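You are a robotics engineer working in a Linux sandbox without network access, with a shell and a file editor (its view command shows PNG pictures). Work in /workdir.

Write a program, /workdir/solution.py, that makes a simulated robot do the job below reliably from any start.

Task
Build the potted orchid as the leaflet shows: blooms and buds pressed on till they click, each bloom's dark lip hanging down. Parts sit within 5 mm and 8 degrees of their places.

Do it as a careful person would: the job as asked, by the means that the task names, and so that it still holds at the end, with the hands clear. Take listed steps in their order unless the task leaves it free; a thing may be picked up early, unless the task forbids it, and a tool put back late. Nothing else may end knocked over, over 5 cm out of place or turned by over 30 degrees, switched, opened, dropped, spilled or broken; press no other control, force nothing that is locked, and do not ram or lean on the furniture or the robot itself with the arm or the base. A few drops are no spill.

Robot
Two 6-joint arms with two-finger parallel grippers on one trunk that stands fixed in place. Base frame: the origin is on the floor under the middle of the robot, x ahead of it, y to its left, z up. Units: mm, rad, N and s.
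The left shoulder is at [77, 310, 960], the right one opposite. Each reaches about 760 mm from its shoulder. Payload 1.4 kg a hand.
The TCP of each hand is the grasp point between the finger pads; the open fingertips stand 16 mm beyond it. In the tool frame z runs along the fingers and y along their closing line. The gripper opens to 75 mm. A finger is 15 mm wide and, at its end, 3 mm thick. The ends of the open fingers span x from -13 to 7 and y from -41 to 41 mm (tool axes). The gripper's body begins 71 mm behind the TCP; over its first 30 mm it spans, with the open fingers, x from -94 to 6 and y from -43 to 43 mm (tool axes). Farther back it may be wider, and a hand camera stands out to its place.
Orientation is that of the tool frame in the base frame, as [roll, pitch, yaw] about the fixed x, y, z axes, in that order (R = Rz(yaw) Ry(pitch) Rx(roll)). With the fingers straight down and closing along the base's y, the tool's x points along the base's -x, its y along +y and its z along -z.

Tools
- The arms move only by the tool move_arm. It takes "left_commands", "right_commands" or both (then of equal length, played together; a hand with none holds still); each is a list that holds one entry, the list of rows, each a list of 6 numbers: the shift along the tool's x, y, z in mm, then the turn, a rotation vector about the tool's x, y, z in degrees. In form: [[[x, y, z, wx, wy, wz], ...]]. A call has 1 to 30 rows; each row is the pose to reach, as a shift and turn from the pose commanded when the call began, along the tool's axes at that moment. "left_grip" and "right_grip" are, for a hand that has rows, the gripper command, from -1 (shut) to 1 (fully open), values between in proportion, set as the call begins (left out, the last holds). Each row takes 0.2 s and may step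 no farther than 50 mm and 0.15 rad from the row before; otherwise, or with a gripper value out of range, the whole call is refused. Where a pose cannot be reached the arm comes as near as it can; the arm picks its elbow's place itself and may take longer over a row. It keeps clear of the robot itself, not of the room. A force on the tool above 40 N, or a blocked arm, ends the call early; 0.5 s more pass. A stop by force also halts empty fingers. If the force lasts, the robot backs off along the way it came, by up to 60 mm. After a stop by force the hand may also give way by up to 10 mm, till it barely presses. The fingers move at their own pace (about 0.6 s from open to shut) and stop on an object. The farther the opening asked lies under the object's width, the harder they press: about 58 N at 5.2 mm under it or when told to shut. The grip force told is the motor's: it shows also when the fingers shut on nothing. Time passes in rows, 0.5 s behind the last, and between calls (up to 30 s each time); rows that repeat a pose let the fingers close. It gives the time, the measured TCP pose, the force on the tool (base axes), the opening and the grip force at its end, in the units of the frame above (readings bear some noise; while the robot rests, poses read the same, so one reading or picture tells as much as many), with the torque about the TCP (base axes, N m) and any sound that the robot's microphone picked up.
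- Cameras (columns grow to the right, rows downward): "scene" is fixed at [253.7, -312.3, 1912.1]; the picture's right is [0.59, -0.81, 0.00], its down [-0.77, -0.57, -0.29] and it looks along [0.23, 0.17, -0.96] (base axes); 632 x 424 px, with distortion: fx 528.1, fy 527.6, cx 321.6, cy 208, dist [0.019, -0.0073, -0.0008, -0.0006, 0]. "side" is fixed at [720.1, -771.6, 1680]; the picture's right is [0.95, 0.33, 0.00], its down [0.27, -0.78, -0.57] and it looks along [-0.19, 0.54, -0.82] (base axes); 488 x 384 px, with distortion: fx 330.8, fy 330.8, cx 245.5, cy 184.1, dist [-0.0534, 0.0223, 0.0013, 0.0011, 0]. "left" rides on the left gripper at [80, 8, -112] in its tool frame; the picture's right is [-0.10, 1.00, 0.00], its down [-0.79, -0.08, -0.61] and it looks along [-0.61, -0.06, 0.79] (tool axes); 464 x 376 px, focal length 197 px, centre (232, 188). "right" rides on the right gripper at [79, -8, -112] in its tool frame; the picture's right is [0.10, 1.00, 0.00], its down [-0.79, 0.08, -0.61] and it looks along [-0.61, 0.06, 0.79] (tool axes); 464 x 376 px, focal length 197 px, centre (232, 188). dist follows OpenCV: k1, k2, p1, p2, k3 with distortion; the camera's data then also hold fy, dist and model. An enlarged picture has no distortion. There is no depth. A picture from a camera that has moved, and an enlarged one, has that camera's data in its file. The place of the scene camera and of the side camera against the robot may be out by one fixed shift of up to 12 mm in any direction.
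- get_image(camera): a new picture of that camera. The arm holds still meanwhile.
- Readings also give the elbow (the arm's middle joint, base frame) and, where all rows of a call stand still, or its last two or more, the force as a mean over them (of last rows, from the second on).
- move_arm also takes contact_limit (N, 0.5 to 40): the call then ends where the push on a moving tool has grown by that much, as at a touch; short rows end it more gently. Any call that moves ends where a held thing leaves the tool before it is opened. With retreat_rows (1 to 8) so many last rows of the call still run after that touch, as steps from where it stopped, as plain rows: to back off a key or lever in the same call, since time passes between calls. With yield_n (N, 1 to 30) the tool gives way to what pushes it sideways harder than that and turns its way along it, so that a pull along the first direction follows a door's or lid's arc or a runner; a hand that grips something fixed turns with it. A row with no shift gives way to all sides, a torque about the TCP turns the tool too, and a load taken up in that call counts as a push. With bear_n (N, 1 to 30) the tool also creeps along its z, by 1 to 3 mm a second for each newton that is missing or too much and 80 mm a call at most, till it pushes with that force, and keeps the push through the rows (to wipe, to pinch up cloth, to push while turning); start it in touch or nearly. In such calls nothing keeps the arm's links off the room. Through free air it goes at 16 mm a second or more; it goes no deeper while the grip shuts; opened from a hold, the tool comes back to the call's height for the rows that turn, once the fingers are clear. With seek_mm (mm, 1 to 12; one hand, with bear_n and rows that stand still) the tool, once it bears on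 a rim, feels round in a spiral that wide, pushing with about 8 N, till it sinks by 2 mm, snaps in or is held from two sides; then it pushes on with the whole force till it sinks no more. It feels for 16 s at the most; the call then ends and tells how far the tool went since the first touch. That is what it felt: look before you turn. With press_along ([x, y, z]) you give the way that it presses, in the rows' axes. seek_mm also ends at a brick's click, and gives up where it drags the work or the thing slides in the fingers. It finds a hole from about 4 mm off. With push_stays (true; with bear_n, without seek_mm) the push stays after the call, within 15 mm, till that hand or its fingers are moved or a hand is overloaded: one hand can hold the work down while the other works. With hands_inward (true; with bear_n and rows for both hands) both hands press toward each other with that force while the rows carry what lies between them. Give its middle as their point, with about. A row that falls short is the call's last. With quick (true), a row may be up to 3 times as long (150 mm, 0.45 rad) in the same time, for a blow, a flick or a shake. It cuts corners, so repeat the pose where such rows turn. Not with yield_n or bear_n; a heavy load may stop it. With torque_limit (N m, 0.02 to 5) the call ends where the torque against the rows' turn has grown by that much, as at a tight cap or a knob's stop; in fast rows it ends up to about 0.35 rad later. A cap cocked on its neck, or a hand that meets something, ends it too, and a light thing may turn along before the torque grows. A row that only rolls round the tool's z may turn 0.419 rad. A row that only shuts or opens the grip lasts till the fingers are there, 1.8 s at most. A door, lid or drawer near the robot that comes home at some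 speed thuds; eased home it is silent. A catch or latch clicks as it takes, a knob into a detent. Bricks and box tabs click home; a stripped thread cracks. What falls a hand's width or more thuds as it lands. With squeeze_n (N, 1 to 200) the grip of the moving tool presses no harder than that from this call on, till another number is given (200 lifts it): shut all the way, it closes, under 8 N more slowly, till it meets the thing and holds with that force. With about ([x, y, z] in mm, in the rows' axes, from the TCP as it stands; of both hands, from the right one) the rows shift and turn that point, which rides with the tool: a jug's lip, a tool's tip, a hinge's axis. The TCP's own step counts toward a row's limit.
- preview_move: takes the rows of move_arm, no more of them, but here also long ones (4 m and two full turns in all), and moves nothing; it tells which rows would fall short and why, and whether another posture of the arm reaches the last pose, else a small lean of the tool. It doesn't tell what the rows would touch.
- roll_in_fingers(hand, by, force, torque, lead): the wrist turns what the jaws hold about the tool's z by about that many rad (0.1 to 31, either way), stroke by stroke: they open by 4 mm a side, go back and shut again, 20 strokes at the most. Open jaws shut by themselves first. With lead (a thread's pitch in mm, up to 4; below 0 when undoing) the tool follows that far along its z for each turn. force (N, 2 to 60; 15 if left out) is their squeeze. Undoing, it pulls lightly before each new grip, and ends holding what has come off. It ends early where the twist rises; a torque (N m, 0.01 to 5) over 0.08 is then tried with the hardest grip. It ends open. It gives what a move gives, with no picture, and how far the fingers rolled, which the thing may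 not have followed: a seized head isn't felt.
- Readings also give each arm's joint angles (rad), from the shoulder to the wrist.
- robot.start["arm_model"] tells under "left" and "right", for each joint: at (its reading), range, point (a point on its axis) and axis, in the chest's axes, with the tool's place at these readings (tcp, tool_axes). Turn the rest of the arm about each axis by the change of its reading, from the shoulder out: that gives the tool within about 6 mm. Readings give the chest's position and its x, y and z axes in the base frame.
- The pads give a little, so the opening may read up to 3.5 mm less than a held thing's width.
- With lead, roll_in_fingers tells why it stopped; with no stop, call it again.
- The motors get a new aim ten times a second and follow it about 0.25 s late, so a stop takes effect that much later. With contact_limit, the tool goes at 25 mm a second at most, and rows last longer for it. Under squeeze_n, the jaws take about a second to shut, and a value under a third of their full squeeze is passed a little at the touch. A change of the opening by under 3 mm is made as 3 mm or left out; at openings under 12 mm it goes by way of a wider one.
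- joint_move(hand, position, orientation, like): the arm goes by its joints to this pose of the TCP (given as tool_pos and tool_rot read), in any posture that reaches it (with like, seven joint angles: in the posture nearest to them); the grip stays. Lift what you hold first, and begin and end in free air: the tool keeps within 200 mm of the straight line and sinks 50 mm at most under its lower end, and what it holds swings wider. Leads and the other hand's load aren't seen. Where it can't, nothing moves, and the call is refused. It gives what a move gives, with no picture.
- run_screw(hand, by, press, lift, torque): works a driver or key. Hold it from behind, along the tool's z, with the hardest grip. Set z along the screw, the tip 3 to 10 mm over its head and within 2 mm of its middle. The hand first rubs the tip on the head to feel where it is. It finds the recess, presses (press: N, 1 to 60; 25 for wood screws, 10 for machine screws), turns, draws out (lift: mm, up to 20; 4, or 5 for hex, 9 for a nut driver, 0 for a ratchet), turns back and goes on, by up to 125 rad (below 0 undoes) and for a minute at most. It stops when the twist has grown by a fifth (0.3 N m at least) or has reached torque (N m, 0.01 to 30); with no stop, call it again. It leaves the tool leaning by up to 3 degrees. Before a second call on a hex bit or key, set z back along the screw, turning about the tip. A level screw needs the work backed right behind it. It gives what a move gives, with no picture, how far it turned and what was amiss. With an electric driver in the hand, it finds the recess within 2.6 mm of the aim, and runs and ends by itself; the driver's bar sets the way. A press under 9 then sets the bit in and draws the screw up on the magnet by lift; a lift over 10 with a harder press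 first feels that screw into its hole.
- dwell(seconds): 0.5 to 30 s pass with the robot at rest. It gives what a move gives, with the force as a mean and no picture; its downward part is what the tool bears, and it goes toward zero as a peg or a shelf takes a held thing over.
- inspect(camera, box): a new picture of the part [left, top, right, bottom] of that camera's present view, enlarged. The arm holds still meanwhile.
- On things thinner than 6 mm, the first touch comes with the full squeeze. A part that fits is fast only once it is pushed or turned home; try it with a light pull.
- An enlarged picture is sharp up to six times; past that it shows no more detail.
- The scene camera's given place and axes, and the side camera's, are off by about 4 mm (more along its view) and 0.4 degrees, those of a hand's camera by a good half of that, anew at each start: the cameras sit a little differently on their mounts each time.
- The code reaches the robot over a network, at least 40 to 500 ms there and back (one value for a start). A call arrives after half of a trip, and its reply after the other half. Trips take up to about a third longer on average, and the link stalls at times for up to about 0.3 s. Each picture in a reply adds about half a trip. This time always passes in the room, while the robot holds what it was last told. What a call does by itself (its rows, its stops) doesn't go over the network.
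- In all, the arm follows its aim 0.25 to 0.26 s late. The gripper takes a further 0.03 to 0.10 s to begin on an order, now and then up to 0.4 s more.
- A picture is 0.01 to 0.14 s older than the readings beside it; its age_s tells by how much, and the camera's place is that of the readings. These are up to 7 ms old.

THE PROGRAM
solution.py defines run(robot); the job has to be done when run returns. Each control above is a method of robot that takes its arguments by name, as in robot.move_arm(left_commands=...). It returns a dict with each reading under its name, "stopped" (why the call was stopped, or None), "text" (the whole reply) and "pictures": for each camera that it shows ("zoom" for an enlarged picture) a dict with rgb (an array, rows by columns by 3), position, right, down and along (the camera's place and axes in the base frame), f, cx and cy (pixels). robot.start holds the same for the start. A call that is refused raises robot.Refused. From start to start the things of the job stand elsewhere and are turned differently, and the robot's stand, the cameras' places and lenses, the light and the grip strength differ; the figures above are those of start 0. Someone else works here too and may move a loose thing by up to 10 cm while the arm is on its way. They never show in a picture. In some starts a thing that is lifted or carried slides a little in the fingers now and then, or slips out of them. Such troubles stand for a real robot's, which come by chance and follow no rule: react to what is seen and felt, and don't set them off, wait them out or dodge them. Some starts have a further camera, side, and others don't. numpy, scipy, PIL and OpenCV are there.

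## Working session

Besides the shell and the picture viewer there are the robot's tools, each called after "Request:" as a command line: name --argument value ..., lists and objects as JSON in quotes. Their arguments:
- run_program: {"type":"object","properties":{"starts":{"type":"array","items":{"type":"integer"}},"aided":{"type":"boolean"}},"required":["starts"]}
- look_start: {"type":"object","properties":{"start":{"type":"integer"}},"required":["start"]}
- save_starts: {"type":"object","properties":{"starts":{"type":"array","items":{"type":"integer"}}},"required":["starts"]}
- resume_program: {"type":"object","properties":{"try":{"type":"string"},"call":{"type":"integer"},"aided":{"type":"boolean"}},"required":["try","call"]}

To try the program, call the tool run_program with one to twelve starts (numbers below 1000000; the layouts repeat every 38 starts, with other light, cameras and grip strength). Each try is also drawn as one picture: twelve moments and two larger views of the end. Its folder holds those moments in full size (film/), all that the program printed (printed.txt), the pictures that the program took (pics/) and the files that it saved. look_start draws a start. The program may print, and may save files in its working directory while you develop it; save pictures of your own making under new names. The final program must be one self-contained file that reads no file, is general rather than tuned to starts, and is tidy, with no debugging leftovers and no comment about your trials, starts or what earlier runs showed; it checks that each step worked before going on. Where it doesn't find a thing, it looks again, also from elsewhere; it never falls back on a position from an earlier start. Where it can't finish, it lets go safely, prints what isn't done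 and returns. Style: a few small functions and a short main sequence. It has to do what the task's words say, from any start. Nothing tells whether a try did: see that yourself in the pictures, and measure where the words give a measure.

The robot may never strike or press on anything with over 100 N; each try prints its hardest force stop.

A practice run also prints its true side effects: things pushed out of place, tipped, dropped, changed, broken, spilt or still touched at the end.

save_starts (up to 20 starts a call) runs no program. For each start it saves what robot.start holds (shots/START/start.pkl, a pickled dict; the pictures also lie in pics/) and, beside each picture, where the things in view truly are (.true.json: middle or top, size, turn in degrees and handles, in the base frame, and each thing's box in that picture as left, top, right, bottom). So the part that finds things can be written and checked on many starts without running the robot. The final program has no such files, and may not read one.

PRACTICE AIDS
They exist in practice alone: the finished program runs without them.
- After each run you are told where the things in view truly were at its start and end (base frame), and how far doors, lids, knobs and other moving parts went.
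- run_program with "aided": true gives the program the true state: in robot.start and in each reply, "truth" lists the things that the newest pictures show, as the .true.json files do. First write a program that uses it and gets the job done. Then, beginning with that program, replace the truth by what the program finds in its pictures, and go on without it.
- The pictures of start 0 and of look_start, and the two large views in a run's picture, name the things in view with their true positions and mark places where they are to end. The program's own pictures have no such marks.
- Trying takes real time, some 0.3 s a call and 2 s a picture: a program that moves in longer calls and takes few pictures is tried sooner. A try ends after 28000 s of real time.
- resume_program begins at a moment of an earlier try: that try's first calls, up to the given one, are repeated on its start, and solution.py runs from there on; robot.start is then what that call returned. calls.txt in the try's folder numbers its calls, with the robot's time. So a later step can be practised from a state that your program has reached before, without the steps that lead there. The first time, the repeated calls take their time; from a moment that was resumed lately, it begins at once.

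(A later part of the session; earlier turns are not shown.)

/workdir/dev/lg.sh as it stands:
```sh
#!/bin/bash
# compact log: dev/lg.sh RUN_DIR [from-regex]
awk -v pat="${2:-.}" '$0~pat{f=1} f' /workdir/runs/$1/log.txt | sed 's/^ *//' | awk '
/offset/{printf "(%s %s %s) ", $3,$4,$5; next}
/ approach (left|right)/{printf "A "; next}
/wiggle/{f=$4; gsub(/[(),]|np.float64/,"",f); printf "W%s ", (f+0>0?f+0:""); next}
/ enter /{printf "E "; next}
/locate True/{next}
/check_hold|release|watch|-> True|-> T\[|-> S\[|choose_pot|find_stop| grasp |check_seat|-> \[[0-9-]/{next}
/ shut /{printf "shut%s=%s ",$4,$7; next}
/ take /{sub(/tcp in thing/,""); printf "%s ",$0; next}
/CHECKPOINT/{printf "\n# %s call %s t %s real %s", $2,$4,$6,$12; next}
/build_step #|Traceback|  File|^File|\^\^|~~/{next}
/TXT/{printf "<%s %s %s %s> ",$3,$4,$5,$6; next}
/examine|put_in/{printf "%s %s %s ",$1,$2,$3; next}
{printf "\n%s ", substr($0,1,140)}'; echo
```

```bash
cd /workdir; dev/lg.sh 041_start0 | cut -c1-220 | head -330
```

```text
# c_prepare call 0 t 0 real 0
[2|9] search 
# c_calibrate call 11 t 9 real 33
[11|9] calibrate 
# c_place_pot call 62 t 180 real 145
[62|180] place_pot 
[62|180] move_aside long leaf@[472 -90 768] S[ 541. -298.  740.] [62|180] examine right A E shut35=13.7 [74|239] take right long leaf  [-8.4  0.1 40.3] z [ 0.91  0.   -0.4 ] y [-0.  1.  0.] tilt 63 
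[76|242] lay_down right T[ 541. -298.  740.] E 
[81|257] move_aside short leaf@[ 452 -157  768] S[ 436. -518.  742.] [81|257] examine right A E shut35=13.0 [93|287] take right short leaf  [-9.  -0.  36.2] z [ 0.86  0.   -0.5 ] y [-0.  1. -0.] tilt 56 
[95|289] lay_down right T[ 436. -518.  742.] E 
[100|304] drag_pot A A E shut40=50.0 
[115|337] locate False pot 0.33 [ 0.  0.  0. -0.  0. -0.] 
[118|344] TROUBLE the pot isn't where it was 
place_pot: the pot isn't where it was 
[118|344] free_hands 
[119|351] search 
[128|351] place_pot 
[128|351] drag_pot A A E shut40=61.9 
# c_make_room call 151 t 427 real 469
[151|426] make_room 
[151|426] move_aside bloom@[ 519 -245  750] S[434. -68. 768.] [151|426] examine right A E shut20=42.1 [161|461] take right bloom  [ 1.4 -2.1 24.5] z [ 0.06  0.3  -0.95] y [-0.98  0.17 -0.01] tilt 17 
[163|464] lay_down right T[434. -68. 768.] E 
[168|476] move_aside bloom@[ 659 -160  750] S[ 450. -273.  748.] [168|476] examine right A E shut20=42.1 [180|516] take right bloom  [-1.3 -0.6 20.8] z [ 0.55 -0.21 -0.81] y [ 0.35  0.94 -0.  ] tilt 36 
[182|518] lay_down right T[ 450. -273.  748.] E 
# c_build_step00 call 187 t 533 real 616[187|532] examine right A E shut35=13.3 [199|581] take right long leaf  [-9.1  0.2 40.3] z [ 0.91  0.   -0.41] y [-0.  1. -0.] tilt 63 [202|591] put_in right (3.0 38.5 3.3deg) A (2
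[236|656] locate False pot 0.82 [ 0.8 -0.2  0.1  0.  -0.   0. ] long leaf 0.41 [-0.  0.  0. -0. -0. -0.] (1.9 23.5 5.7deg) A (2.6 28.2 0.8deg) A (0.9 26.4 2.2deg) W (1.5 18.1 1.7deg) W4 (3.4 3.2 4.3deg) W2 (4.1 -2.4 0.7d
# c_build_step01 call 264 t 707 real 769[264|706] examine right A E shut35=14.4 [275|736] take right long leaf  [-0.1 -1.7 33. ] z [-0.11 -0.01 -0.99] y [-0.01 -1.    0.01] tilt 25 [280|751] put_in right (4.7 34.1 2.2deg
[303|792] TROUBLE a place is beyond the right arm's reach 
build_step: a place is beyond the right arm's reach 
[303|792] free_hands 
[306|800] find_spare_place right 
[306|800] lay_down right T[ 595. -349.  761.] E 
[312|830] search 
[321|830] move_aside long leaf@[ 568 -286  755] S[ 532. -389.  750.] [321|830] examine right A E shut35=4.3 [333|870] take right long leaf  [-1.7 10.2 25.1] z [-0.01 -0.81  0.59] y [ 1.   -0.01  0.  ] tilt 48 
[335|873] lay_down right T[ 532. -389.  750.] E 
[340|884] move_aside long leaf@[ 560 -334  754] S[ 559. -614.  740.] [340|884] examine right A E shut35=7.6 [353|926] take right long leaf  [47.8 10.6 53.8] z [ 0.4  -0.92  0.01] y [-0.02 -0.    1.  ] tilt 29 
[355|929] lay_down right T[ 559. -614.  740.] E <heard: thud, thud, thud,> 
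[360|944] move_aside long leaf@[ 619 -599  758] S[ 543. -432.  740.] [360|944] examine right 
[364|958] locate False long leaf 0.00 [ 0.  0. -0.  0.  0. -0.] 
[364|958] find_stray long leaf [] 
[364|958] TROUBLE a long leaf isn't where it was 
build_step: a long leaf isn't where it was 
[364|958] free_hands 
[365|965] search 
[385|981] sweep long leaf 
[394|1007] find_stray long leaf [] 
[411|1048] find_stray long leaf [] 
[416|1062] find_stray long leaf [] 
[418|1066] find_stray long leaf [] 
[425|1084] find_stray long leaf [] 
[427|1094] find_stray long leaf [] 
[431|1103] find_stray long leaf [] 
[445|1132] TROUBLE no long leaf is left on the table 
build_step: no long leaf is left on the table 
[445|1132] free_hands 
[448|1146] search 
[468|1163] sweep long leaf 
[496|1224] find_stray long leaf [] 
[500|1233] find_stray long leaf [] 
[508|1258] find_stray long leaf [] 
[516|1275] TROUBLE no long leaf is left on the table 
build_step: no long leaf is left on the table 
[516|1275] free_hands 
[518|1289] search 
[538|1305] sweep long leaf 
[549|1335] find_stray long leaf [] 
[565|1365] find_stray long leaf [] 
[572|1382] find_stray long leaf [] 
[574|1385] find_stray long leaf [] 
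[579|1400] find_stray long leaf [] 
[587|1418] find_stray long leaf [] 
[595|1432] TROUBLE no long leaf is left on the table 
build_step: no long leaf is left on the table 
[595|1432] free_hands 
[597|1446] search 
[617|1462] sweep long leaf 
[627|1494] find_stray long leaf [] 
[646|1544] find_stray long leaf [] 
[648|1546] find_stray long leaf [] 
[655|1562] find_stray long leaf [] 
[660|1576] find_stray long leaf [] 
[668|1598] find_stray long leaf [] 
[676|1613] TROUBLE no long leaf is left on the table 
build_step: no long leaf is left on the table 
[676|1613] free_hands 
[679|1626] search 
[699|1643] sweep long leaf 
[708|1669] find_stray long leaf [] 
[712|1678] find_stray long leaf [] 
[726|1712] -> [inf] cpu 2.4 
[726|1712] move_aside long leaf@[ 739 -323  755] [726|1712] examine right 
[730|1726] locate False long leaf 0.13 [ 0.  0. -0.  0. -0.  0.] 
[730|1726] find_stray long leaf [] 
[730|1726] TROUBLE no hand gets hold of a long leaf 
build_step: no hand gets hold of a long leaf 
[730|1726] free_hands 
[732|1740] search 
[752|1756] sweep long leaf 
[763|1785] find_stray long leaf [] 
[784|1828] find_stray long leaf [] 
[788|1836] find_stray long leaf [] 
[798|1867] find_stray long leaf [] 
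[806|1881] TROUBLE no long leaf is left on the table 
build_step: no long leaf is left on the table 
# c_build_step02 call 806 t 1881 real 1582[806|1881] examine right A E shut35=13.0 [817|1902] take right short leaf  [-9.5 -0.7 35.8] z [ 0.87  0.01 -0.5 ] y [-0.01  1.    0.  ] tilt 34 [820|1912] put_in right (2.8 39.7 
# c_build_step03 call 840 t 1949 real 1650
[840|1949] move_aside short leaf@[486 -25 759] S[ 618. -243.  742.] [840|1949] examine right A E shut35=32.4 [853|1987] take right short leaf  [33.2 -0.3 59.9] z [-0.41 -0.   -0.91] y [ 0. -1.  0.] tilt 34 
[855|1990] lay_down right T[ 618. -243.  742.] E [860|2005] examine right A E shut35=12.6 [871|2028] take right short leaf  [-2.6  0.3 39. ] z [-0.31  0.   -0.95] y [-0. -1.  0.] tilt 45 [874|2035] put_in right (4.1 42.7
# c_build_step04 call 941 t 2148 real 1862[941|2148] examine left A E shut45=8.3 [954|2175] take left tall spike  [-43.3 116.2  12.5] z [ 0.72 -0.19 -0.67] y [0.26 0.97 0.01] tilt 48 [958|2192] put_in left (1.8 50.5 0.6d
# c_build_step05 call 981 t 2232 real 1947[981|2231] examine left A E shut20=42.5 [992|2260] take left bloom  [-0.1  0.6 22.4] z [-0.01 -0.   -1.  ] y [-0.64  0.76  0.  ] tilt 1 [997|2281] put_in left (4.5 29.5 1.0deg) A
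[1016|2315] pinch #5 bloom bloom@[514 -85 896] 0 A E <heard: snap  > shut34=26.3 
[1027|2343] -> [right] cpu 1.3 (0.3 -0.3 0.6deg) 
# c_build_step06 call 1031 t 2348 real 2068[1031|2348] examine left A E shut20=0.0 
[1044|2383] TROUBLE the fingers missed a bloom 
build_step: the fingers missed a bloom 
[1044|2383] free_hands 
[1046|2395] search [1066|2410] examine left A E shut20=41.8 [1077|2444] take left bloom  [ 0.1 -0.4 19.4] z [-0.1   0.   -0.99] y [-0. -1. -0.] tilt 6 [1081|2458] put_in left (0.7 30.1 0.5deg) A (0.2 12.5 0.2deg) W (0.4 
[1095|2484] pinch #6 bloom bloom@[ 517 -107  945] 0 
[1099|2495] locate False tall spike 0.38 [ 0.   0.4 -1.4 -0.2 -0.3 -0.2] bloom 0.62 [ 0.6  0.5 -1.7  0.1  0.3  0.3] A E <heard: snap  > shut34=25.2 
[1106|2515] -> [right] cpu 1.5 (0.5 0.5 1.6deg) 
# c_build_step07 call 1110 t 2520 real 2255[1110|2520] examine left A E shut20=42.5 [1122|2553] take left bloom  [-3.5 -0.9 19. ] z [-0. -0. -1.] y [ 0.17 -0.98  0.  ] tilt 1 [1127|2573] put_in left (1.1 28.8 1.0deg) A (
[1141|2600] pinch #7 bloom bloom@[524 -53 941] 0 A E <heard: snap  > shut34=25.6 
[1153|2633] -> [right] cpu 1.4 (0.3 0.1 1.5deg) 
# c_build_step08 call 1157 t 2638 real 2386[1157|2638] examine left A E shut20=42.5 [1167|2666] take left bloom  [-0.3 -0.2 20. ] z [ 0.29  0.11 -0.95] y [-0.35  0.94  0.  ] tilt 17 [1173|2690] put_in left (1.5 30.3 0.8d
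[1191|2723] pinch #8 bloom bloom@[528 -53 993] 0 A E <heard: snap  > shut34=25.2 
[1201|2748] -> [right] cpu 0.8 (0.2 1.4 0.7deg) 
# c_build_step09 call 1205 t 2753 real 2504[1205|2753] examine right A E shut20=41.8 [1215|2781] take right bloom  [ 1.4 -1.7 18.8] z [ 0.   -0.01 -1.  ] y [-0.    1.   -0.01] tilt 1 [1221|2805] put_in right (3.5 32.3 1.
[1238|2838] pinch #9 bloom bloom@[534 -12 965] 0 
[1238|2838] TROUBLE no hand gets to pinch the bloom 
[1238|2838] pinch #9 bloom bloom@[534 -12 965] 1 
[1238|2838] TROUBLE no hand gets to pinch the bloom 
[1238|2838] pinch #9 bloom bloom@[534 -12 965] 2 
[1238|2838] TROUBLE no hand gets to pinch the bloom 
[1238|2838] ease_off [right,left] #9 bloom T[ 525. -128.  780.] (0.2 2.2 1.3deg) (0.1 2.1 0.7deg) (0.4 1.8 0.8deg) (0.3 1.9 1.7deg) (0.1 2.1 2.3deg) (0.3 2.5 4.1deg) 
[1259|2864] pinch #9 bloom bloom@[520  -8 962] 0 A E <heard: snap  > shut34=25.2 
[1271|2905] -> [right] cpu 5.9 (0.5 -0.2 5.3deg) 
# c_build_step10 call 1272 t 2905 real 2662[1272|2905] examine left A E shut20=42.1 [1284|2946] take left bloom  [-5.5  4.9 19.7] z [ 0.65 -0.37 -0.66] y [-0.5  -0.87  0.  ] tilt 27 [1288|2962] put_in left (1.9 28.1 1.0d
[1307|2998] pinch #10 bloom bloom@[ 532   16 1012] 0 A E <heard: snap  > shut34=31.0 
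[1317|3023] -> [right] cpu 0.8 (0.1 -0.3 1.0deg) 
# c_build_step11 call 1321 t 3029 real 2801[1321|3028] examine right A E shut25=14.4 [1333|3071] take right bud  [ 7.8 -1.1 25. ] z [-0.59 -0.   -0.81] y [-0.  1. -0.] tilt 44 [1336|3080] put_in right (1.8 26.1 0.4deg) A
[1367|3134] pinch #11 bud bud@[540  51 989] 0 
[1371|3145] locate False tall spike 0.72 [ 0.2  0.9  0.8  0.4 -0.9 -0.2] bud 0.42 [ 1.9 -0.1 -0.5 -0.6 -0.8 -0.2] A E <heard: snap  > shut34=33.1 
[1378|3164] -> [left] cpu 0.7 (0.1 0.4 0.2deg) 
# c_build_step12 call 1382 t 3170 real 2970
[1382|3169] move_aside short spike@[ 749 -428  759] S[ 542. -504.  754.] [1382|3169] examine right A E shut45=8.3 [1394|3208] take right short spike  [ 20.2 162.2  12.4] z [ 0.72 -0.2  -0.67] y [0.26 0.96 0.  ] tilt 48 
[1396|3211] lay_down right T[ 542. -504.  754.] E [1401|3223] examine right A E shut45=8.3 [1413|3248] take right short spike  [ 25.6 164.7   8.4] z [ 0.05 -0.2  -0.98] y [-0.97 -0.26 -0.  ] tilt 14 [1417|3260] put_in ri
[1504|3400] TROUBLE the short spike doesn't go in 
build_step: the short spike doesn't go in 
[1504|3400] free_hands 
[1506|3406] find_spare_place right 
[1506|3406] lay_down right T[ 560. -500.  754.] E 
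[1513|3433] search [1533|3447] examine right A E shut45=5.4 [1544|3477] take right short spike  [  9.  105.   10.6] z [ 0.3  -0.16 -0.94] y [-0.86  0.38 -0.34] tilt 21 [1548|3489] put_in right (1.8 52.0 0.3deg) A (0.3 40
# c_build_step13 call 1597 t 3570 real 3393[1597|3569] examine left A E shut20=42.5 [1609|3600] take left bloom  [-1.9  1.8 18.9] z [ 0.16 -0.13 -0.98] y [-0.64 -0.77  0.  ] tilt 12 [1614|3627] put_in left (6.0 29.4 1.8d
[1649|3690] pinch #13 bloom bloom@[ 507 -195  892] 0 A E <heard: snap  > shut34=25.9 
[1659|3720] -> [right] cpu 1.0 (0.3 -0.8 1.3deg) 
# c_build_step14 call 1663 t 3726 real 3565[1663|3725] examine left A E shut20=42.5 [1673|3752] take left bloom  [-4.6 -1.3 24.6] z [ 0.55  0.2  -0.81] y [-0.34  0.94  0.  ] tilt 35 [1678|3776] put_in left (3.2 31.4 1.2d
[1692|3804] pinch #14 bloom bloom@[ 511 -176  945] 0 A E <heard: snap  > shut34=26.6 
[1703|3837] -> [right] cpu 1.3 (0.1 0.3 1.5deg) 
# c_build_step15 call 1707 t 3843 real 3707
[1707|3842] move_aside bloom@[ 434 -375  758] S[395. 117. 740.] [1707|3842] examine right A E shut20=42.5 [1721|3891] take right bloom  [-0.6  0.7 21.1] z [ 0.47 -0.17 -0.87] y [0.34 0.94 0.  ] tilt 30 
[1723|3894] lay_down right T[395. 117. 740.] E [1731|3921] examine left A E shut20=42.5 [1743|3954] take left bloom  [-1.2 -1.  20.5] z [ 0.11  0.02 -0.99] y [ 0.17 -0.98 -0.  ] tilt 6 [1747|3971] put_in left (4.0 29.8 0
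[1765|4003] pinch #15 bloom bloom@[ 502 -230  931] 0 A E <heard: snap  > shut34=26.6 
[1776|4035] -> [right] cpu 2.0 (0.3 0.0 0.8deg) 
# c_build_step16 call 1780 t 4040 real 3911[1780|4040] examine right A E shut20=41.8 [1793|4079] take right bloom  [ 6.1  2.  23.3] z [-0.51  0.01 -0.86] y [0.   1.   0.01] tilt 30 [1798|4100] put_in right (3.3 28.1 1.0d
[1842|4175] pinch #16 bloom bloom@[ 505 -237  982] 0 A E <heard: snap  > shut34=27.4 
[1852|4203] -> [left] cpu 1.5 (0.2 0.1 0.5deg) 
# c_build_step17 call 1856 t 4209 real 4102
[1856|4208] move_aside bloom@[ 470 -590  750] S[431.  39. 768.] [1856|4208] examine right A E shut20=42.1 [1867|4246] take right bloom  [-2.3 -0.5 20.2] z [ 0.32 -0.39 -0.87] y [ 0.77  0.64 -0.01] tilt 30 
[1869|4249] lay_down right T[431.  39. 768.] E [1877|4278] examine left A E shut20=41.8 [1890|4313] take left bloom  [-2.3  0.8 18.4] z [ 0.21  0.   -0.98] y [-0.   -1.   -0.01] tilt 12 [1894|4332] put_in left (5.4 27.4 
[1915|4364] pinch #17 bloom bloom@[ 494 -275  949] 0 A E <heard: snap  > shut34=28.1 
[1924|4386] -> [right] cpu 0.9 (0.1 -0.3 0.7deg) 
# c_build_step18 call 1928 t 4392 real 4293[1928|4391] examine right A E shut25=14.4 [1940|4424] take right bud  [ 8.4  1.3 19.3] z [-0.87 -0.01 -0.5 ] y [-0.01  1.   -0.  ] tilt 19 [1945|4442] put_in right (6.6 29.8 3.6
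[1963|4479] pinch #18 bud bud@[ 500 -317  965] 0 
[1963|4479] TROUBLE no hand gets to pinch the bud 
[1963|4479] pinch #18 bud bud@[ 500 -317  965] 1 
[1963|4479] TROUBLE no hand gets to pinch the bud 
[1963|4479] pinch #18 bud bud@[ 500 -317  965] 2 
[1963|4479] TROUBLE no hand gets to pinch the bud 
[1963|4479] ease_off [right,left] #18 bud T[ 523. -158.  782.] (1.0 0.7 2.0deg) (0.5 1.8 1.1deg) (0.6 0.1 1.0deg) (0.6 0.6 2.3deg) (0.7 1.7 2.2deg) <heard: thud, thud > <heard: thud, thud, thud> 
[1984|4505] locate False short spike 0.89 [-0.   0.7  0.3  0.2 -0.   0. ] bud 0.35 [ 0.4  0.6  1.   0.1 -0.1  0. ] 
[1986|4511] locate False short spike 0.82 [ 0.2 -0.2 -0.5  0.1 -0.1 -0.1] bud 0.24 [ 0.1 -0.8  0.1  0.  -0.1 -0.1] 
[1988|4515] locate False short spike 0.90 [ 2.5  3.4 -4.5 -0.  -0.6  0.3] bud 0.27 [ 3.9  2.4 -3.1 -0.4 -0.4  0.3] 
[1991|4526] locate False short spike 0.80 [-0.1 -0.6  0.6  0.5 -0.9 -0.1] bud 0.09 [-0.5 -1.   4.6 -0.2 -1.  -0.1] 
[1991|4526] ->  cpu 3.0 
[1991|4526] TROUBLE the bud isn't in its seat 
build_step: the bud isn't in its seat 
[1991|4526] free_hands 
[1994|4540] search 
[2014|4553] sweep bud 
[2018|4576] find_stray bud [] 
[2020|4584] find_stray bud [] 
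[2024|4597] find_stray bud [] 
[2029|4610] find_stray bud [] 
[2031|4616] find_stray bud [] 
[2035|4630] find_stray bud [] 
[2037|4636] find_stray bud [] 
[2050|4679] find_stray bud [] 
[2055|4697] find_stray bud [] 
[2059|4708] find_stray bud [] 
[2084|4766] TROUBLE no bud is left on the table 
build_step: no bud is left on the table 
[2084|4766] free_hands 
[2087|4781] search 
[2107|4793] sweep bud 
[2111|4814] find_stray bud [] 
[2113|4821] find_stray bud [] 
[2117|4832] find_stray bud [] 
[2119|4839] find_stray bud [] 
[2124|4854] find_stray bud [] 
[2126|4861] find_stray bud [] 
[2130|4876] find_stray bud [] 
[2132|4881] find_stray bud [] 
[2170|4973] TROUBLE no bud is left on the table 
build_step: no bud is left on the table 
[2170|4973] free_hands 
[2173|4987] search 
[2193|4999] sweep bud 
[2197|5023] find_stray bud [] 
[2202|5038] find_stray bud [] 
[2204|5044] find_stray bud [] 
[2208|5054] find_stray bud [] 
[2213|5067] find_stray bud [] 
[2215|5077] find_stray bud [] 
[2254|5180] TROUBLE no bud is left on the table 
build_step: no bud is left on the table 
[2254|5180] free_hands 
[2256|5194] search 
[2276|5206] sweep bud 
[2280|5229] find_stray bud [] 
[2282|5240] find_stray bud [] 
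[2287|5260] find_stray bud [] 
[2289|5265] find_stray bud [] 
[2294|5280] find_stray bud [] 
[2296|5286] find_stray bud [] 
[2300|5298] find_stray bud [] 
[2303|5309] find_stray bud [] 
[2319|5368] find_stray bud [] 
[2319|5368] -> [inf] cpu 20.4 
[2319|5368] move_aside bud@[580 -84 737] [2319|5368] examine right 
[2323|5408] locate False bud 0.00 [-0. -0.  0. -0.  0. -0.] 
[2323|5408] find_stray bud [] 
[2323|5408] TROUBLE no hand gets hold of a bud 
build_step: no hand gets hold of a bud 
# c_end call 2323 t 5408 real 5155
try: f(*a) 
build(cell) 
attempt(cell, build_step, seat) 
return _attempt2(cell,step,*details,**k) 
return _attempt(cell,step,*details,**k) 
free_hands(cell) 
if LIMIT['seen']>LIMIT['troubles']: checkpoint(cell,'c_end'); raise RuntimeError('too many troubles') 
RuntimeError: too many troubles 
 
```

```bash
cd /workdir; cat dev/src/j_hand.py
```

```text
# ---------------------------------------------------------------- taking things and laying them down

EMPTY = 2.0  # mm of opening under which the fingers hold nothing
GRIP_FORCES = {"bloom": 20, "bud": 25, "long leaf": 35, "short leaf": 35, "tall spike": 45, "short spike": 45}


def come_in(arm, P):
    """Bring the fingers from their back-off to the tool pose P."""
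    arm.approach(P @ shift(z=-20), -12 * P[:3, 2], 1.3, 10 * Z, 3)
    arm.enter(P, P[:3, 2])


def grasp(cell, arm, thing, k):
    """Shut the fingers on a thing with one of its grasps."""
    grasps = grasps_of(thing.kind)
    P = thing.T @ grasps.T[k]
    arm.grip(grasps.opening[k])
    cell.go(arm, arm.joints(P @ shift(z=-BACK_OFF)))
    come_in(arm, P)
    arm.tried.append((thing.kind, k))
    if gap(arm.T, P)[0] < 6:
        arm.grip(0, GRIP_FORCES[thing.kind])
    if arm.width < EMPTY or not -7 < arm.width - grasps.width[k] < 5:
        arm.grip(grasps.opening[k])
        arm.back_off(BACK_OFF)
        raise Trouble(f"the fingers missed a {thing.kind}")
    arm.take(thing)
    thing.local = shift(y=-apply(thing.local, apply(grasps.T[k], 9 * Z))[1]) @ thing.local


def check_hold(cell, arm):
    """See how the thing lies in the hand, or that it is gone."""
    thing, local = arm.held, arm.held.local
    if arm.width < EMPTY:
        arm.let_go(20)
        cell.forget(thing)
        raise Trouble(f"a {thing.kind} isn't in the hand")
    views = close_views(cell, [arm], thing, apply(arm.T, 12 * Z), min(thing.model.radius + 18, 70))
    for pivot in 0, -70, 70, -140, 140:
        thing.local = pivoted(Y, pivot) @ local
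        if locate(cell, [thing], views):
            return
    thing.local = local


def pick_up(cell, thing, goal, relayed=False):
    """Lift a thing with a grasp that suits a goal. Return the arm, or None if a close look shows that there is no such grasp."""
    kind, (cost, arm, k) = thing.kind, best_grasp(cell, thing, goal, relayed=relayed)
    if cost < np.inf:
        thing = examine(cell, arm, thing, thing.T @ grasps_of(kind).T[k])
        if not thing:
            raise Trouble(f"a {kind} isn't where it was")
        cost, arm, k = best_grasp(cell, thing, goal, [arm], relayed)
    if cost == np.inf:
        return None
    grasp(cell, arm, thing, k)
    arm.straight(shift(*LIFT) @ arm.aim, 5.0)
    check_hold(cell, arm)
    return arm


def hand_over(cell, giver, goal):
    """Pass the held thing to the other hand, which takes it so that it can go to a goal. Return that arm."""
    thing, taker, grasps = giver.held, cell.other(giver), grasps_of(giver.held.kind)
    T, k = find_meeting(cell, giver, goal)
    cell.go(giver, giver.joints(T))
    check_hold(cell, giver)
    cell.go(taker, taker.joints(thing.T @ grasps.T[k] @ shift(z=-BACK_OFF)))
    if not look(cell, [taker, giver], [thing], apply(thing.T @ grasps.T[k], 9 * Z), min(thing.model.radius + 18, 70)):
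        raise Trouble(f"the {taker.side} camera doesn't see the {thing.kind} in the other hand")
    grasp(cell, taker, thing, k)
    giver.let_go(giver.width + 15, taker)
    giver.back_off(BACK_OFF)
    check_hold(cell, taker)
    return taker


def release(cell, arm, base=None):
    """Open as far as there is room, and draw back."""
    openings = np.maximum(arm.width + np.array([20, 16, 11]), 14)
    room = cell.space().clearance(carry(np.tile(arm.T, (3, 1, 1)), hand_balls(openings)), 2, False)
    arm.let_go(openings[room.argmax()], base)
    arm.back_off(BACK_OFF)


def lay_down(cell, arm, T):
    """Lay the held thing down at a pose, or as near above it as the hand can go."""
    cell.go(arm, arm.joints(shift(*LIFT) @ T @ inv(arm.held.local)))
    check_hold(cell, arm)
    P = T @ inv(arm.held.local)
    balls = carry(P[None], hand_balls(arm.width + 12))[0]
    sunk = (ground(cell.things, balls[:, :3]) + balls[:, 3] - balls[:, 2]).max()
    arm.enter(shift(z=max(sunk, 0) + 0.5) @ P, -Z)
    release(cell, arm)


def move_aside(cell, thing, stopover):
    """Lay a thing down at a stopover. If none was found, look closely at how it lies."""
    if stopover is None:
        found = examine(cell, cell.nearer(thing.middle), thing)
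        if not found or best_grasp(cell, found, None)[0] == np.inf:
            raise Trouble(f"no hand gets hold of a {thing.kind}")
    elif arm := pick_up(cell, thing, stopover):
        lay_down(cell, arm, stopover.poses[0])


def fetch(cell, kind, goal):
    """Take a loose thing of a kind so that it can go to a goal, and return the arm."""
    for detours in range(5):
        thing, way = choose_way(cell, cell.loose(kind) or sweep(cell, kind), goal, DETOUR * (1 + 2 * detours))
        if way not in (DIRECT, RELAYED):
            move_aside(cell, thing, way)
        elif arm := pick_up(cell, thing, goal, way is RELAYED):
            return hand_over(cell, arm, goal) if way is RELAYED else arm
    raise Trouble(f"no grasp takes a {kind} to its place")


# ---------------------------------------------------------------- moving the pot

POT_GRIPS = [(shift(z=SOIL - 5) @ turn(Z, yaw) @ turn(Y, 180 - tilt) @ shift(-1, 0, -15), 53.5 if yaw % 180 else 65.5)
             for yaw in range(0, 360, 90) for tilt in range(-5, 46, 10)]  # fingertips in two opposite slots, and their opening


def clear_away(cell, place, track):
    """Move aside what lies in the pot's track, or without a track, what would be out of reach beside the plant."""
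    plant = finished_plant(place)
    for thing in [t for t in cell.things if t.loose]:
        last = max(i for i, seat in enumerate(SEATS) if seat.kind == thing.kind)
        future = plant[:last + 1]
        for _ in range(3):
            later = Station(thing.T, LIFT, cell.space(without=[thing], more=future))
            if len(track):
                if not in_track(thing, track):
                    break
            elif easiest(cell.arms, thing.kind, later) < np.inf:
                break
            move_aside(cell, thing, find_stopover(cell, thing, seat_station(cell, SEATS[last], future), track, future)[1])


def choose_pot_grip(cell, path):
    """The arm, grip and opening that take the pot farthest along a path, and that part of the path."""
    space, options = cell.space(without=[cell.pot]), []
    for arm in cell.arms:
        for grip, opening in POT_GRIPS:
            poses = np.r_[[shift(z=30) @ cell.pot.T, cell.pot.T], path] @ grip
            margin = np.where(space.room(arm, poses, opening) > 8, arm.kin.inverse(poses)[1], 0)
            n = np.r_[margin > 0.08, False].argmin()
            options.append((n + margin[:n].min(initial=1), arm, grip, opening, path[:max(n - 2, 0)]))
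    _, arm, grip, opening, stretch = max(options, key=lambda option: option[0])
    if not len(stretch):
        raise Trouble("no hand can move the pot")
    return arm, grip, opening, stretch


def sight_soil(cell, arms):
    if not look(cell, arms, [cell.pot], apply(cell.pot.T, SOIL * Z), 70):
        raise Trouble("the pot isn't where it was")


def drag_pot(cell, path):
    """Hook the fingertips into two slots, and slide the pot along a path as far as that grip allows."""
    pot = cell.pot
    arm, grip, opening, path = choose_pot_grip(cell, path)
    cell.park(cell.other(arm))
    arm.grip(opening)
    cell.go(arm, arm.joints(shift(z=28) @ pot.T @ grip))
    for height in 14, 9:
        sight_soil(cell, [arm])
        arm.approach(shift(z=height) @ pot.T @ grip, 10 * Z, 0.8, 15 * Z, 3)
    try:
        arm.enter(pot.T @ grip, -Z)
        arm.grip(0, 40)
        if abs(arm.width - opening + 3.5) > 2.5:
            raise Trouble("the fingertips missed the pot's slots")
        held = inv(arm.T) @ pot.T
        arm.follow(arm.joints(shift(z=pot.T[2, 3] - TABLE + 2) @ path @ inv(held)))
        for _ in range(5):
            pot.T = upright(arm.T @ held, 7)
            sight_soil(cell, [arm])
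            held, behind = inv(arm.T) @ pot.T, twist(inv(pot.T) @ path[-1]) * [1, 1, 0, 0, 0, 1]
            if np.hypot(*behind[:2]) < 3 and abs(behind[5]) < 0.025:
                break
            arm.straight(pot.T @ untwist(0.9 * behind) @ inv(pot.T) @ arm.aim, 3.0)
    finally:
        arm.straight(arm.T)
        arm.grip(opening)
        arm.straight(shift(z=35) @ arm.aim, 5.0)
    sight_soil(cell, [arm])


def place_pot(cell):
    """Bring the pot to where both hands can work on the whole plant."""
    place = choose_pot_place(cell)
    clear_away(cell, place, pot_track(cell.pot.T, place))
    for _ in range(5):
        if np.less(gap(upright(cell.pot.T), place), (7, 3)).all():
            return
        drag_pot(cell, pot_path(upright(cell.pot.T), place))
    raise Trouble("the pot doesn't get to its place")


# ---------------------------------------------------------------- putting parts in

def mouth(seat, base):
    """The frame at which a part first meets its seat; z is the way out."""
    return base.T @ shift(*seat.T[:3, 3] + seat.depth * Z)


def watch_seat(cell, arm, seat, elsewhere=False):
    M = mouth(seat, cell.one(seat.base))
    heights, slant = ([4, 22], 0.6) if seat.base == "pot" else ([-6, 7], 0.15)
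    return watch(cell, arm, apply(M, box([-4, 4], [-4, 4], heights)), M[:3, 2], slant, elsewhere)


def bring_pot_along(pot, spike, before):
    """Put a change of a spike's pose in the pot down to the pot, as far as the play in its slot doesn't explain it."""
    T, root, yaw = spike.T, SPIKE_DEPTH * Y, np.degrees(np.arctan2(-spike.local[1, 2], -spike.local[0, 2]))
    turned = pot.T @ turn(Z, yaw - np.clip(yaw, -4.5, 4.5))
    pot.T = shift(*apply(T, root) - apply(turned @ before, root)) @ turned
    spike.T = T


def sight_seat(cell, arms, seat, thing):
    """Locate a part and what takes it; tell whether both are seen."""
    base = cell.one(seat.base)
    if base is cell.pot:
        return look(cell, arms, [base, thing], (mouth(seat, base)[:3, 3] + thing.T[:3, 3]) / 2 + 12 * Z, 75)
    before = base.local
    seen = look(cell, arms, [base, thing], (mouth(seat, base)[:3, 3] + thing.middle) / 2, 48)
    bring_pot_along(cell.pot, base, before)
    return seen


def sight_held(cell, arms, seat):
    """Locate the held part and what takes it; the other camera moves if it has to."""
    for second_try in False, True:
        if (not second_try or watch_seat(cell, arms[-1], seat, True)) and sight_seat(cell, arms, seat, arms[0].held):
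            return
    raise Trouble(f"the {seat.kind} isn't seen at its seat")


def choose_variant(cell, arm, seat, goal):
    """The way round in which the held part goes into its seat most easily, or None if it lies badly in the hand."""
    base, space, to_tool = cell.one(seat.base), cell.space(), inv(arm.held.local)
    poses = [base.T @ shift(z=height) @ seat.variants @ to_tool for height in (seat.slack, seat.depth + HOVER)]
    room = np.minimum(*[space.room(arm, T, arm.width + 11, enough=8) for T in poses])
    cost = np.minimum(strain(arm, poses[0]), 2) + np.minimum(goal.crowding(arm, goal.poses @ to_tool, np.full(len(room), arm.width + 10)), 4)
    merit = np.where(room > -3, room - 2 * cost - travel(arm.kin.inverse(poses[1])[0], arm.q) / 400, -np.inf)
    return seat.variants[merit.argmax()] if room.max() > -3 else None


def nearest_variant(seat, thing, base):
    return min(seat.variants, key=lambda variant: gap(base.T @ variant, thing.T)[1])


def trial_pose(base, variant, misses):
    """A part's seated pose; after misses, one that is a little aside, each time another way."""
    return base.T @ shift(*turn(Z, 137 * misses)[:3, 0] * min(0.4 * misses, 1.6)) @ variant


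def work_in(cell, arms, seat, variant):
    """Work the held part into its seat by short pushes, looking after each. Where it catches, try again a little aside."""
    arm, thing, base, firm = arms[0], arms[0].held, cell.one(seat.base), seat.base == "pot"
    last, stuck, pushes, misses, hindered, hover = np.inf, 0, 0, 0, 0, 5 if firm else 2
    for _ in range(36):
        across, along, degrees = seat.offset(thing, base)
        stuck, last, inside_by = stuck + 1 if along > last - 0.7 else 0, along, seat.depth - along
        way, goal, to_tool = base.T[:3, 2], trial_pose(base, variant, misses), inv(thing.local)
        aside = np.cross(way, np.cross(thing.T[:3, 3] - goal[:3, 3], way))
        astray = np.linalg.norm(aside)
        if along < seat.slack and across < (5 if firm else 3) and degrees < 4.5 + stuck or inside_by > 15 and stuck > 2:
            return
        if firm and inside_by > 5.5 and across < 5:
            goal[:3, 3] = apply(thing.T, variant[2, :3] * inside_by / 2) - way * (inside_by / 2 + min(along + 3, 14))
            arm.wiggle(goal @ to_tool, -way, 1.2, min(3.0 * stuck + 2, 12))
        elif pushes < (5 if firm and inside_by > 1.5 else 3) and inside_by > -4 - hover and astray < (3 if pushes else 1.5 + 0.5 * firm) and degrees < 4 + pushes:
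            step = 4.5 + (0 if firm else 1.5 * pushes) - min(inside_by, 0)
            force = min(4.0 * pushes, 12) if firm and inside_by > -0.7 else 0
            arm.wiggle(shift(*way * max(along - step, -1 - 2 * stuck)) @ goal @ to_tool, -way, 1.2 + 0.3 * pushes, force)
            pushes += 1
        else:
            misses, pushes, last = misses + (pushes > 0), 0, np.inf
            if inside_by > -1:
                arm.relax()
                arm.straight(shift(*way * (inside_by + 12) + (0 if firm else aside / max(astray / 2, 1))) @ arm.aim, 2.5)
            else:
                goal = shift(*way * (seat.depth + hover)) @ trial_pose(base, variant, misses)
                hindered += arm.approach(goal @ to_tool, 10 * way, 0.7 + 0.6 * firm, thing.local[:3, 3], 3) > 3 + firm
        if hindered > 3 or misses > 6:
            break
        sight_held(cell, arms, seat)
    raise Trouble(f"the {seat.kind} doesn't go in")


def ease_off(cell, arms, seat, rest):
    """Let a spike that was pushed back come forward to its rest pose, and slacken the grip; else it flings the part off."""
    arm, spike = arms[0], cell.one(seat.base)
    for _ in range(5):
        bent = (inv(spike.T @ seat.T) @ rest @ seat.T)[2, 3]
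        if bent < 1.5 or seat.offset(arm.held, spike)[1] > 3.1:
            break
        arm.straight(shift(*spike.T[:3, 2] * np.clip(bent / 2, 1.5, 3)) @ arm.aim, 0.6)
        sight_held(cell, arms, seat)
    arm.slacken()


def bring(cell, seat):
    """Fetch a part and hold it before its seat. Return the arm."""
    goal = seat_station(cell, seat, cell.plant)
    arm = fetch(cell, seat.kind, goal)
    if choose_variant(cell, arm, seat, goal) is None:
        arm = hand_over(cell, arm, goal)
    variant = choose_variant(cell, arm, seat, goal)
    if variant is None:
        raise Trouble(f"the {seat.kind} lies badly in the hand")
    cell.go(arm, arm.joints(cell.one(seat.base).T @ shift(z=seat.depth + HOVER) @ variant @ inv(arm.held.local)))
    return arm


def put_in(cell, arm, seat):
    """Work the part that a hand holds at its seat in while the other camera watches, press it home and let go. Return the arms that see it."""
    thing, base, helper = arm.held, cell.one(seat.base), cell.other(arm)
    arms, variant = [arm, helper], nearest_variant(seat, thing, base)
    try:
        if not watch_seat(cell, helper, seat):
            raise Trouble(f"the {helper.side} camera can't watch the {seat.kind} go in")
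        sight_held(cell, arms, seat)
        rest = base.T
        work_in(cell, arms, seat, variant)
        if seat.base != "pot":
            for effort in range(3):
                with contextlib.suppress(Trouble):
                    if not thing.clicked:
                        pinch(cell, seat, thing, effort)
            if not thing.clicked:
                ease_off(cell, arms, seat, rest)
    except Trouble:
        arm.straight(shift(*base.T[:3, 2] * max(seat.depth + HOVER - seat.offset(thing, base)[1], 0)) @ arm.aim)
        raise
    arm.relax()
    release(cell, arm, base)
    thing.local[:2, 3] = seat.T[:2, 3]
    if thing.clicked:
        thing.local = variant.copy()
    cell.seated[seat] = thing
    return arms if base is cell.pot else [arm]


def check_seat(cell, arms, seat):
    """How far a part is out of its seat (along, degrees), seen from where some cameras are or else from elsewhere; None if it isn't there."""
    thing = cell.seated[seat]
    nearest = min(cell.arms, key=lambda arm: np.linalg.norm(arm.eye[:3, 3] - thing.middle))
    for arm, elsewhere in (None, False), (nearest, False), (cell.other(nearest), False), (nearest, True):
        if (watch_seat(cell, arm, seat, elsewhere) if arm else arms) and sight_seat(cell, [arm] if arm else arms, seat, thing):
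            across, along, degrees = seat.offset(thing, thing.parent)
            if across < 5 and along < seat.depth:
                return along, degrees
        thing.local = nearest_variant(seat, thing, thing.parent)
    return None


def regrip(cell, seat):
    """Take hold of a part that sits askew or short, and work it in again."""
    thing = cell.seated[seat]
    cost, arm, k = best_grasp(cell, thing, None)
    if cost == np.inf:
        raise Trouble(f"no hand gets at the {seat.kind} in its seat")
    grasp(cell, arm, thing, k)
    del cell.seated[seat]
    return put_in(cell, arm, seat)


def aim_pinch(cell, arm, seat, thing, P):
    """A tool pose at a peg, set right by a look. While the other hand holds the part, its own view of things is kept."""
    spike, holder, known = cell.one(seat.base), thing.parent, [(part, part.local) for part in cell.things]
    on_spike = inv(spike.T) @ P
    thing.attach(spike)
    sight_seat(cell, [arm], seat, thing)
    P, thing.parent = spike.T @ on_spike, holder
    for part, local in known if holder is not spike else ():
        part.local = local
    return P


def pinch(cell, seat, thing, effort=0):
    """Squeeze a bloom or bud onto its peg, harder and harder till it clicks; the other hand may still hold it. Return the arm."""
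    spike, opening, free = cell.one(seat.base), pinch_opening(seat.kind), [arm for arm in cell.arms if not arm.held]
    space = cell.space() if thing.parent is spike else cell.space(balls=thing.parent.balls(thing.parent.q)[0], berth=0)
    poses, cost = clear_pinches(cell.table, seat.kind, spike.T @ seat.T, [t for t in cell.plant if t is not thing])
    cost, arm, k = cheapest(free, lambda arm: rank_pinches(arm, seat.kind, poses, cost + effort * cell.rng.random(len(cost)), space))
    if cost == np.inf:
        raise Trouble(f"no hand gets to pinch the {seat.kind}")
    arm.setbacks.append(arm.joints(poses[k]))
    arm.grip(opening)
    cell.go(arm, arm.joints(poses[k] @ shift(z=-BACK_OFF)))
    start, arm.heard = arm.aim, ""
    try:
        come_in(arm, aim_pinch(cell, arm, seat, thing, poses[k]))
        for force in 34, 45, 58:
            if not thing.clicked:
                arm.grip(0, force)
                thing.clicked = "snap" in arm.heard
    finally:
        arm.grip(opening)
        arm.straight(start, 7.0)
    return [arm]
```

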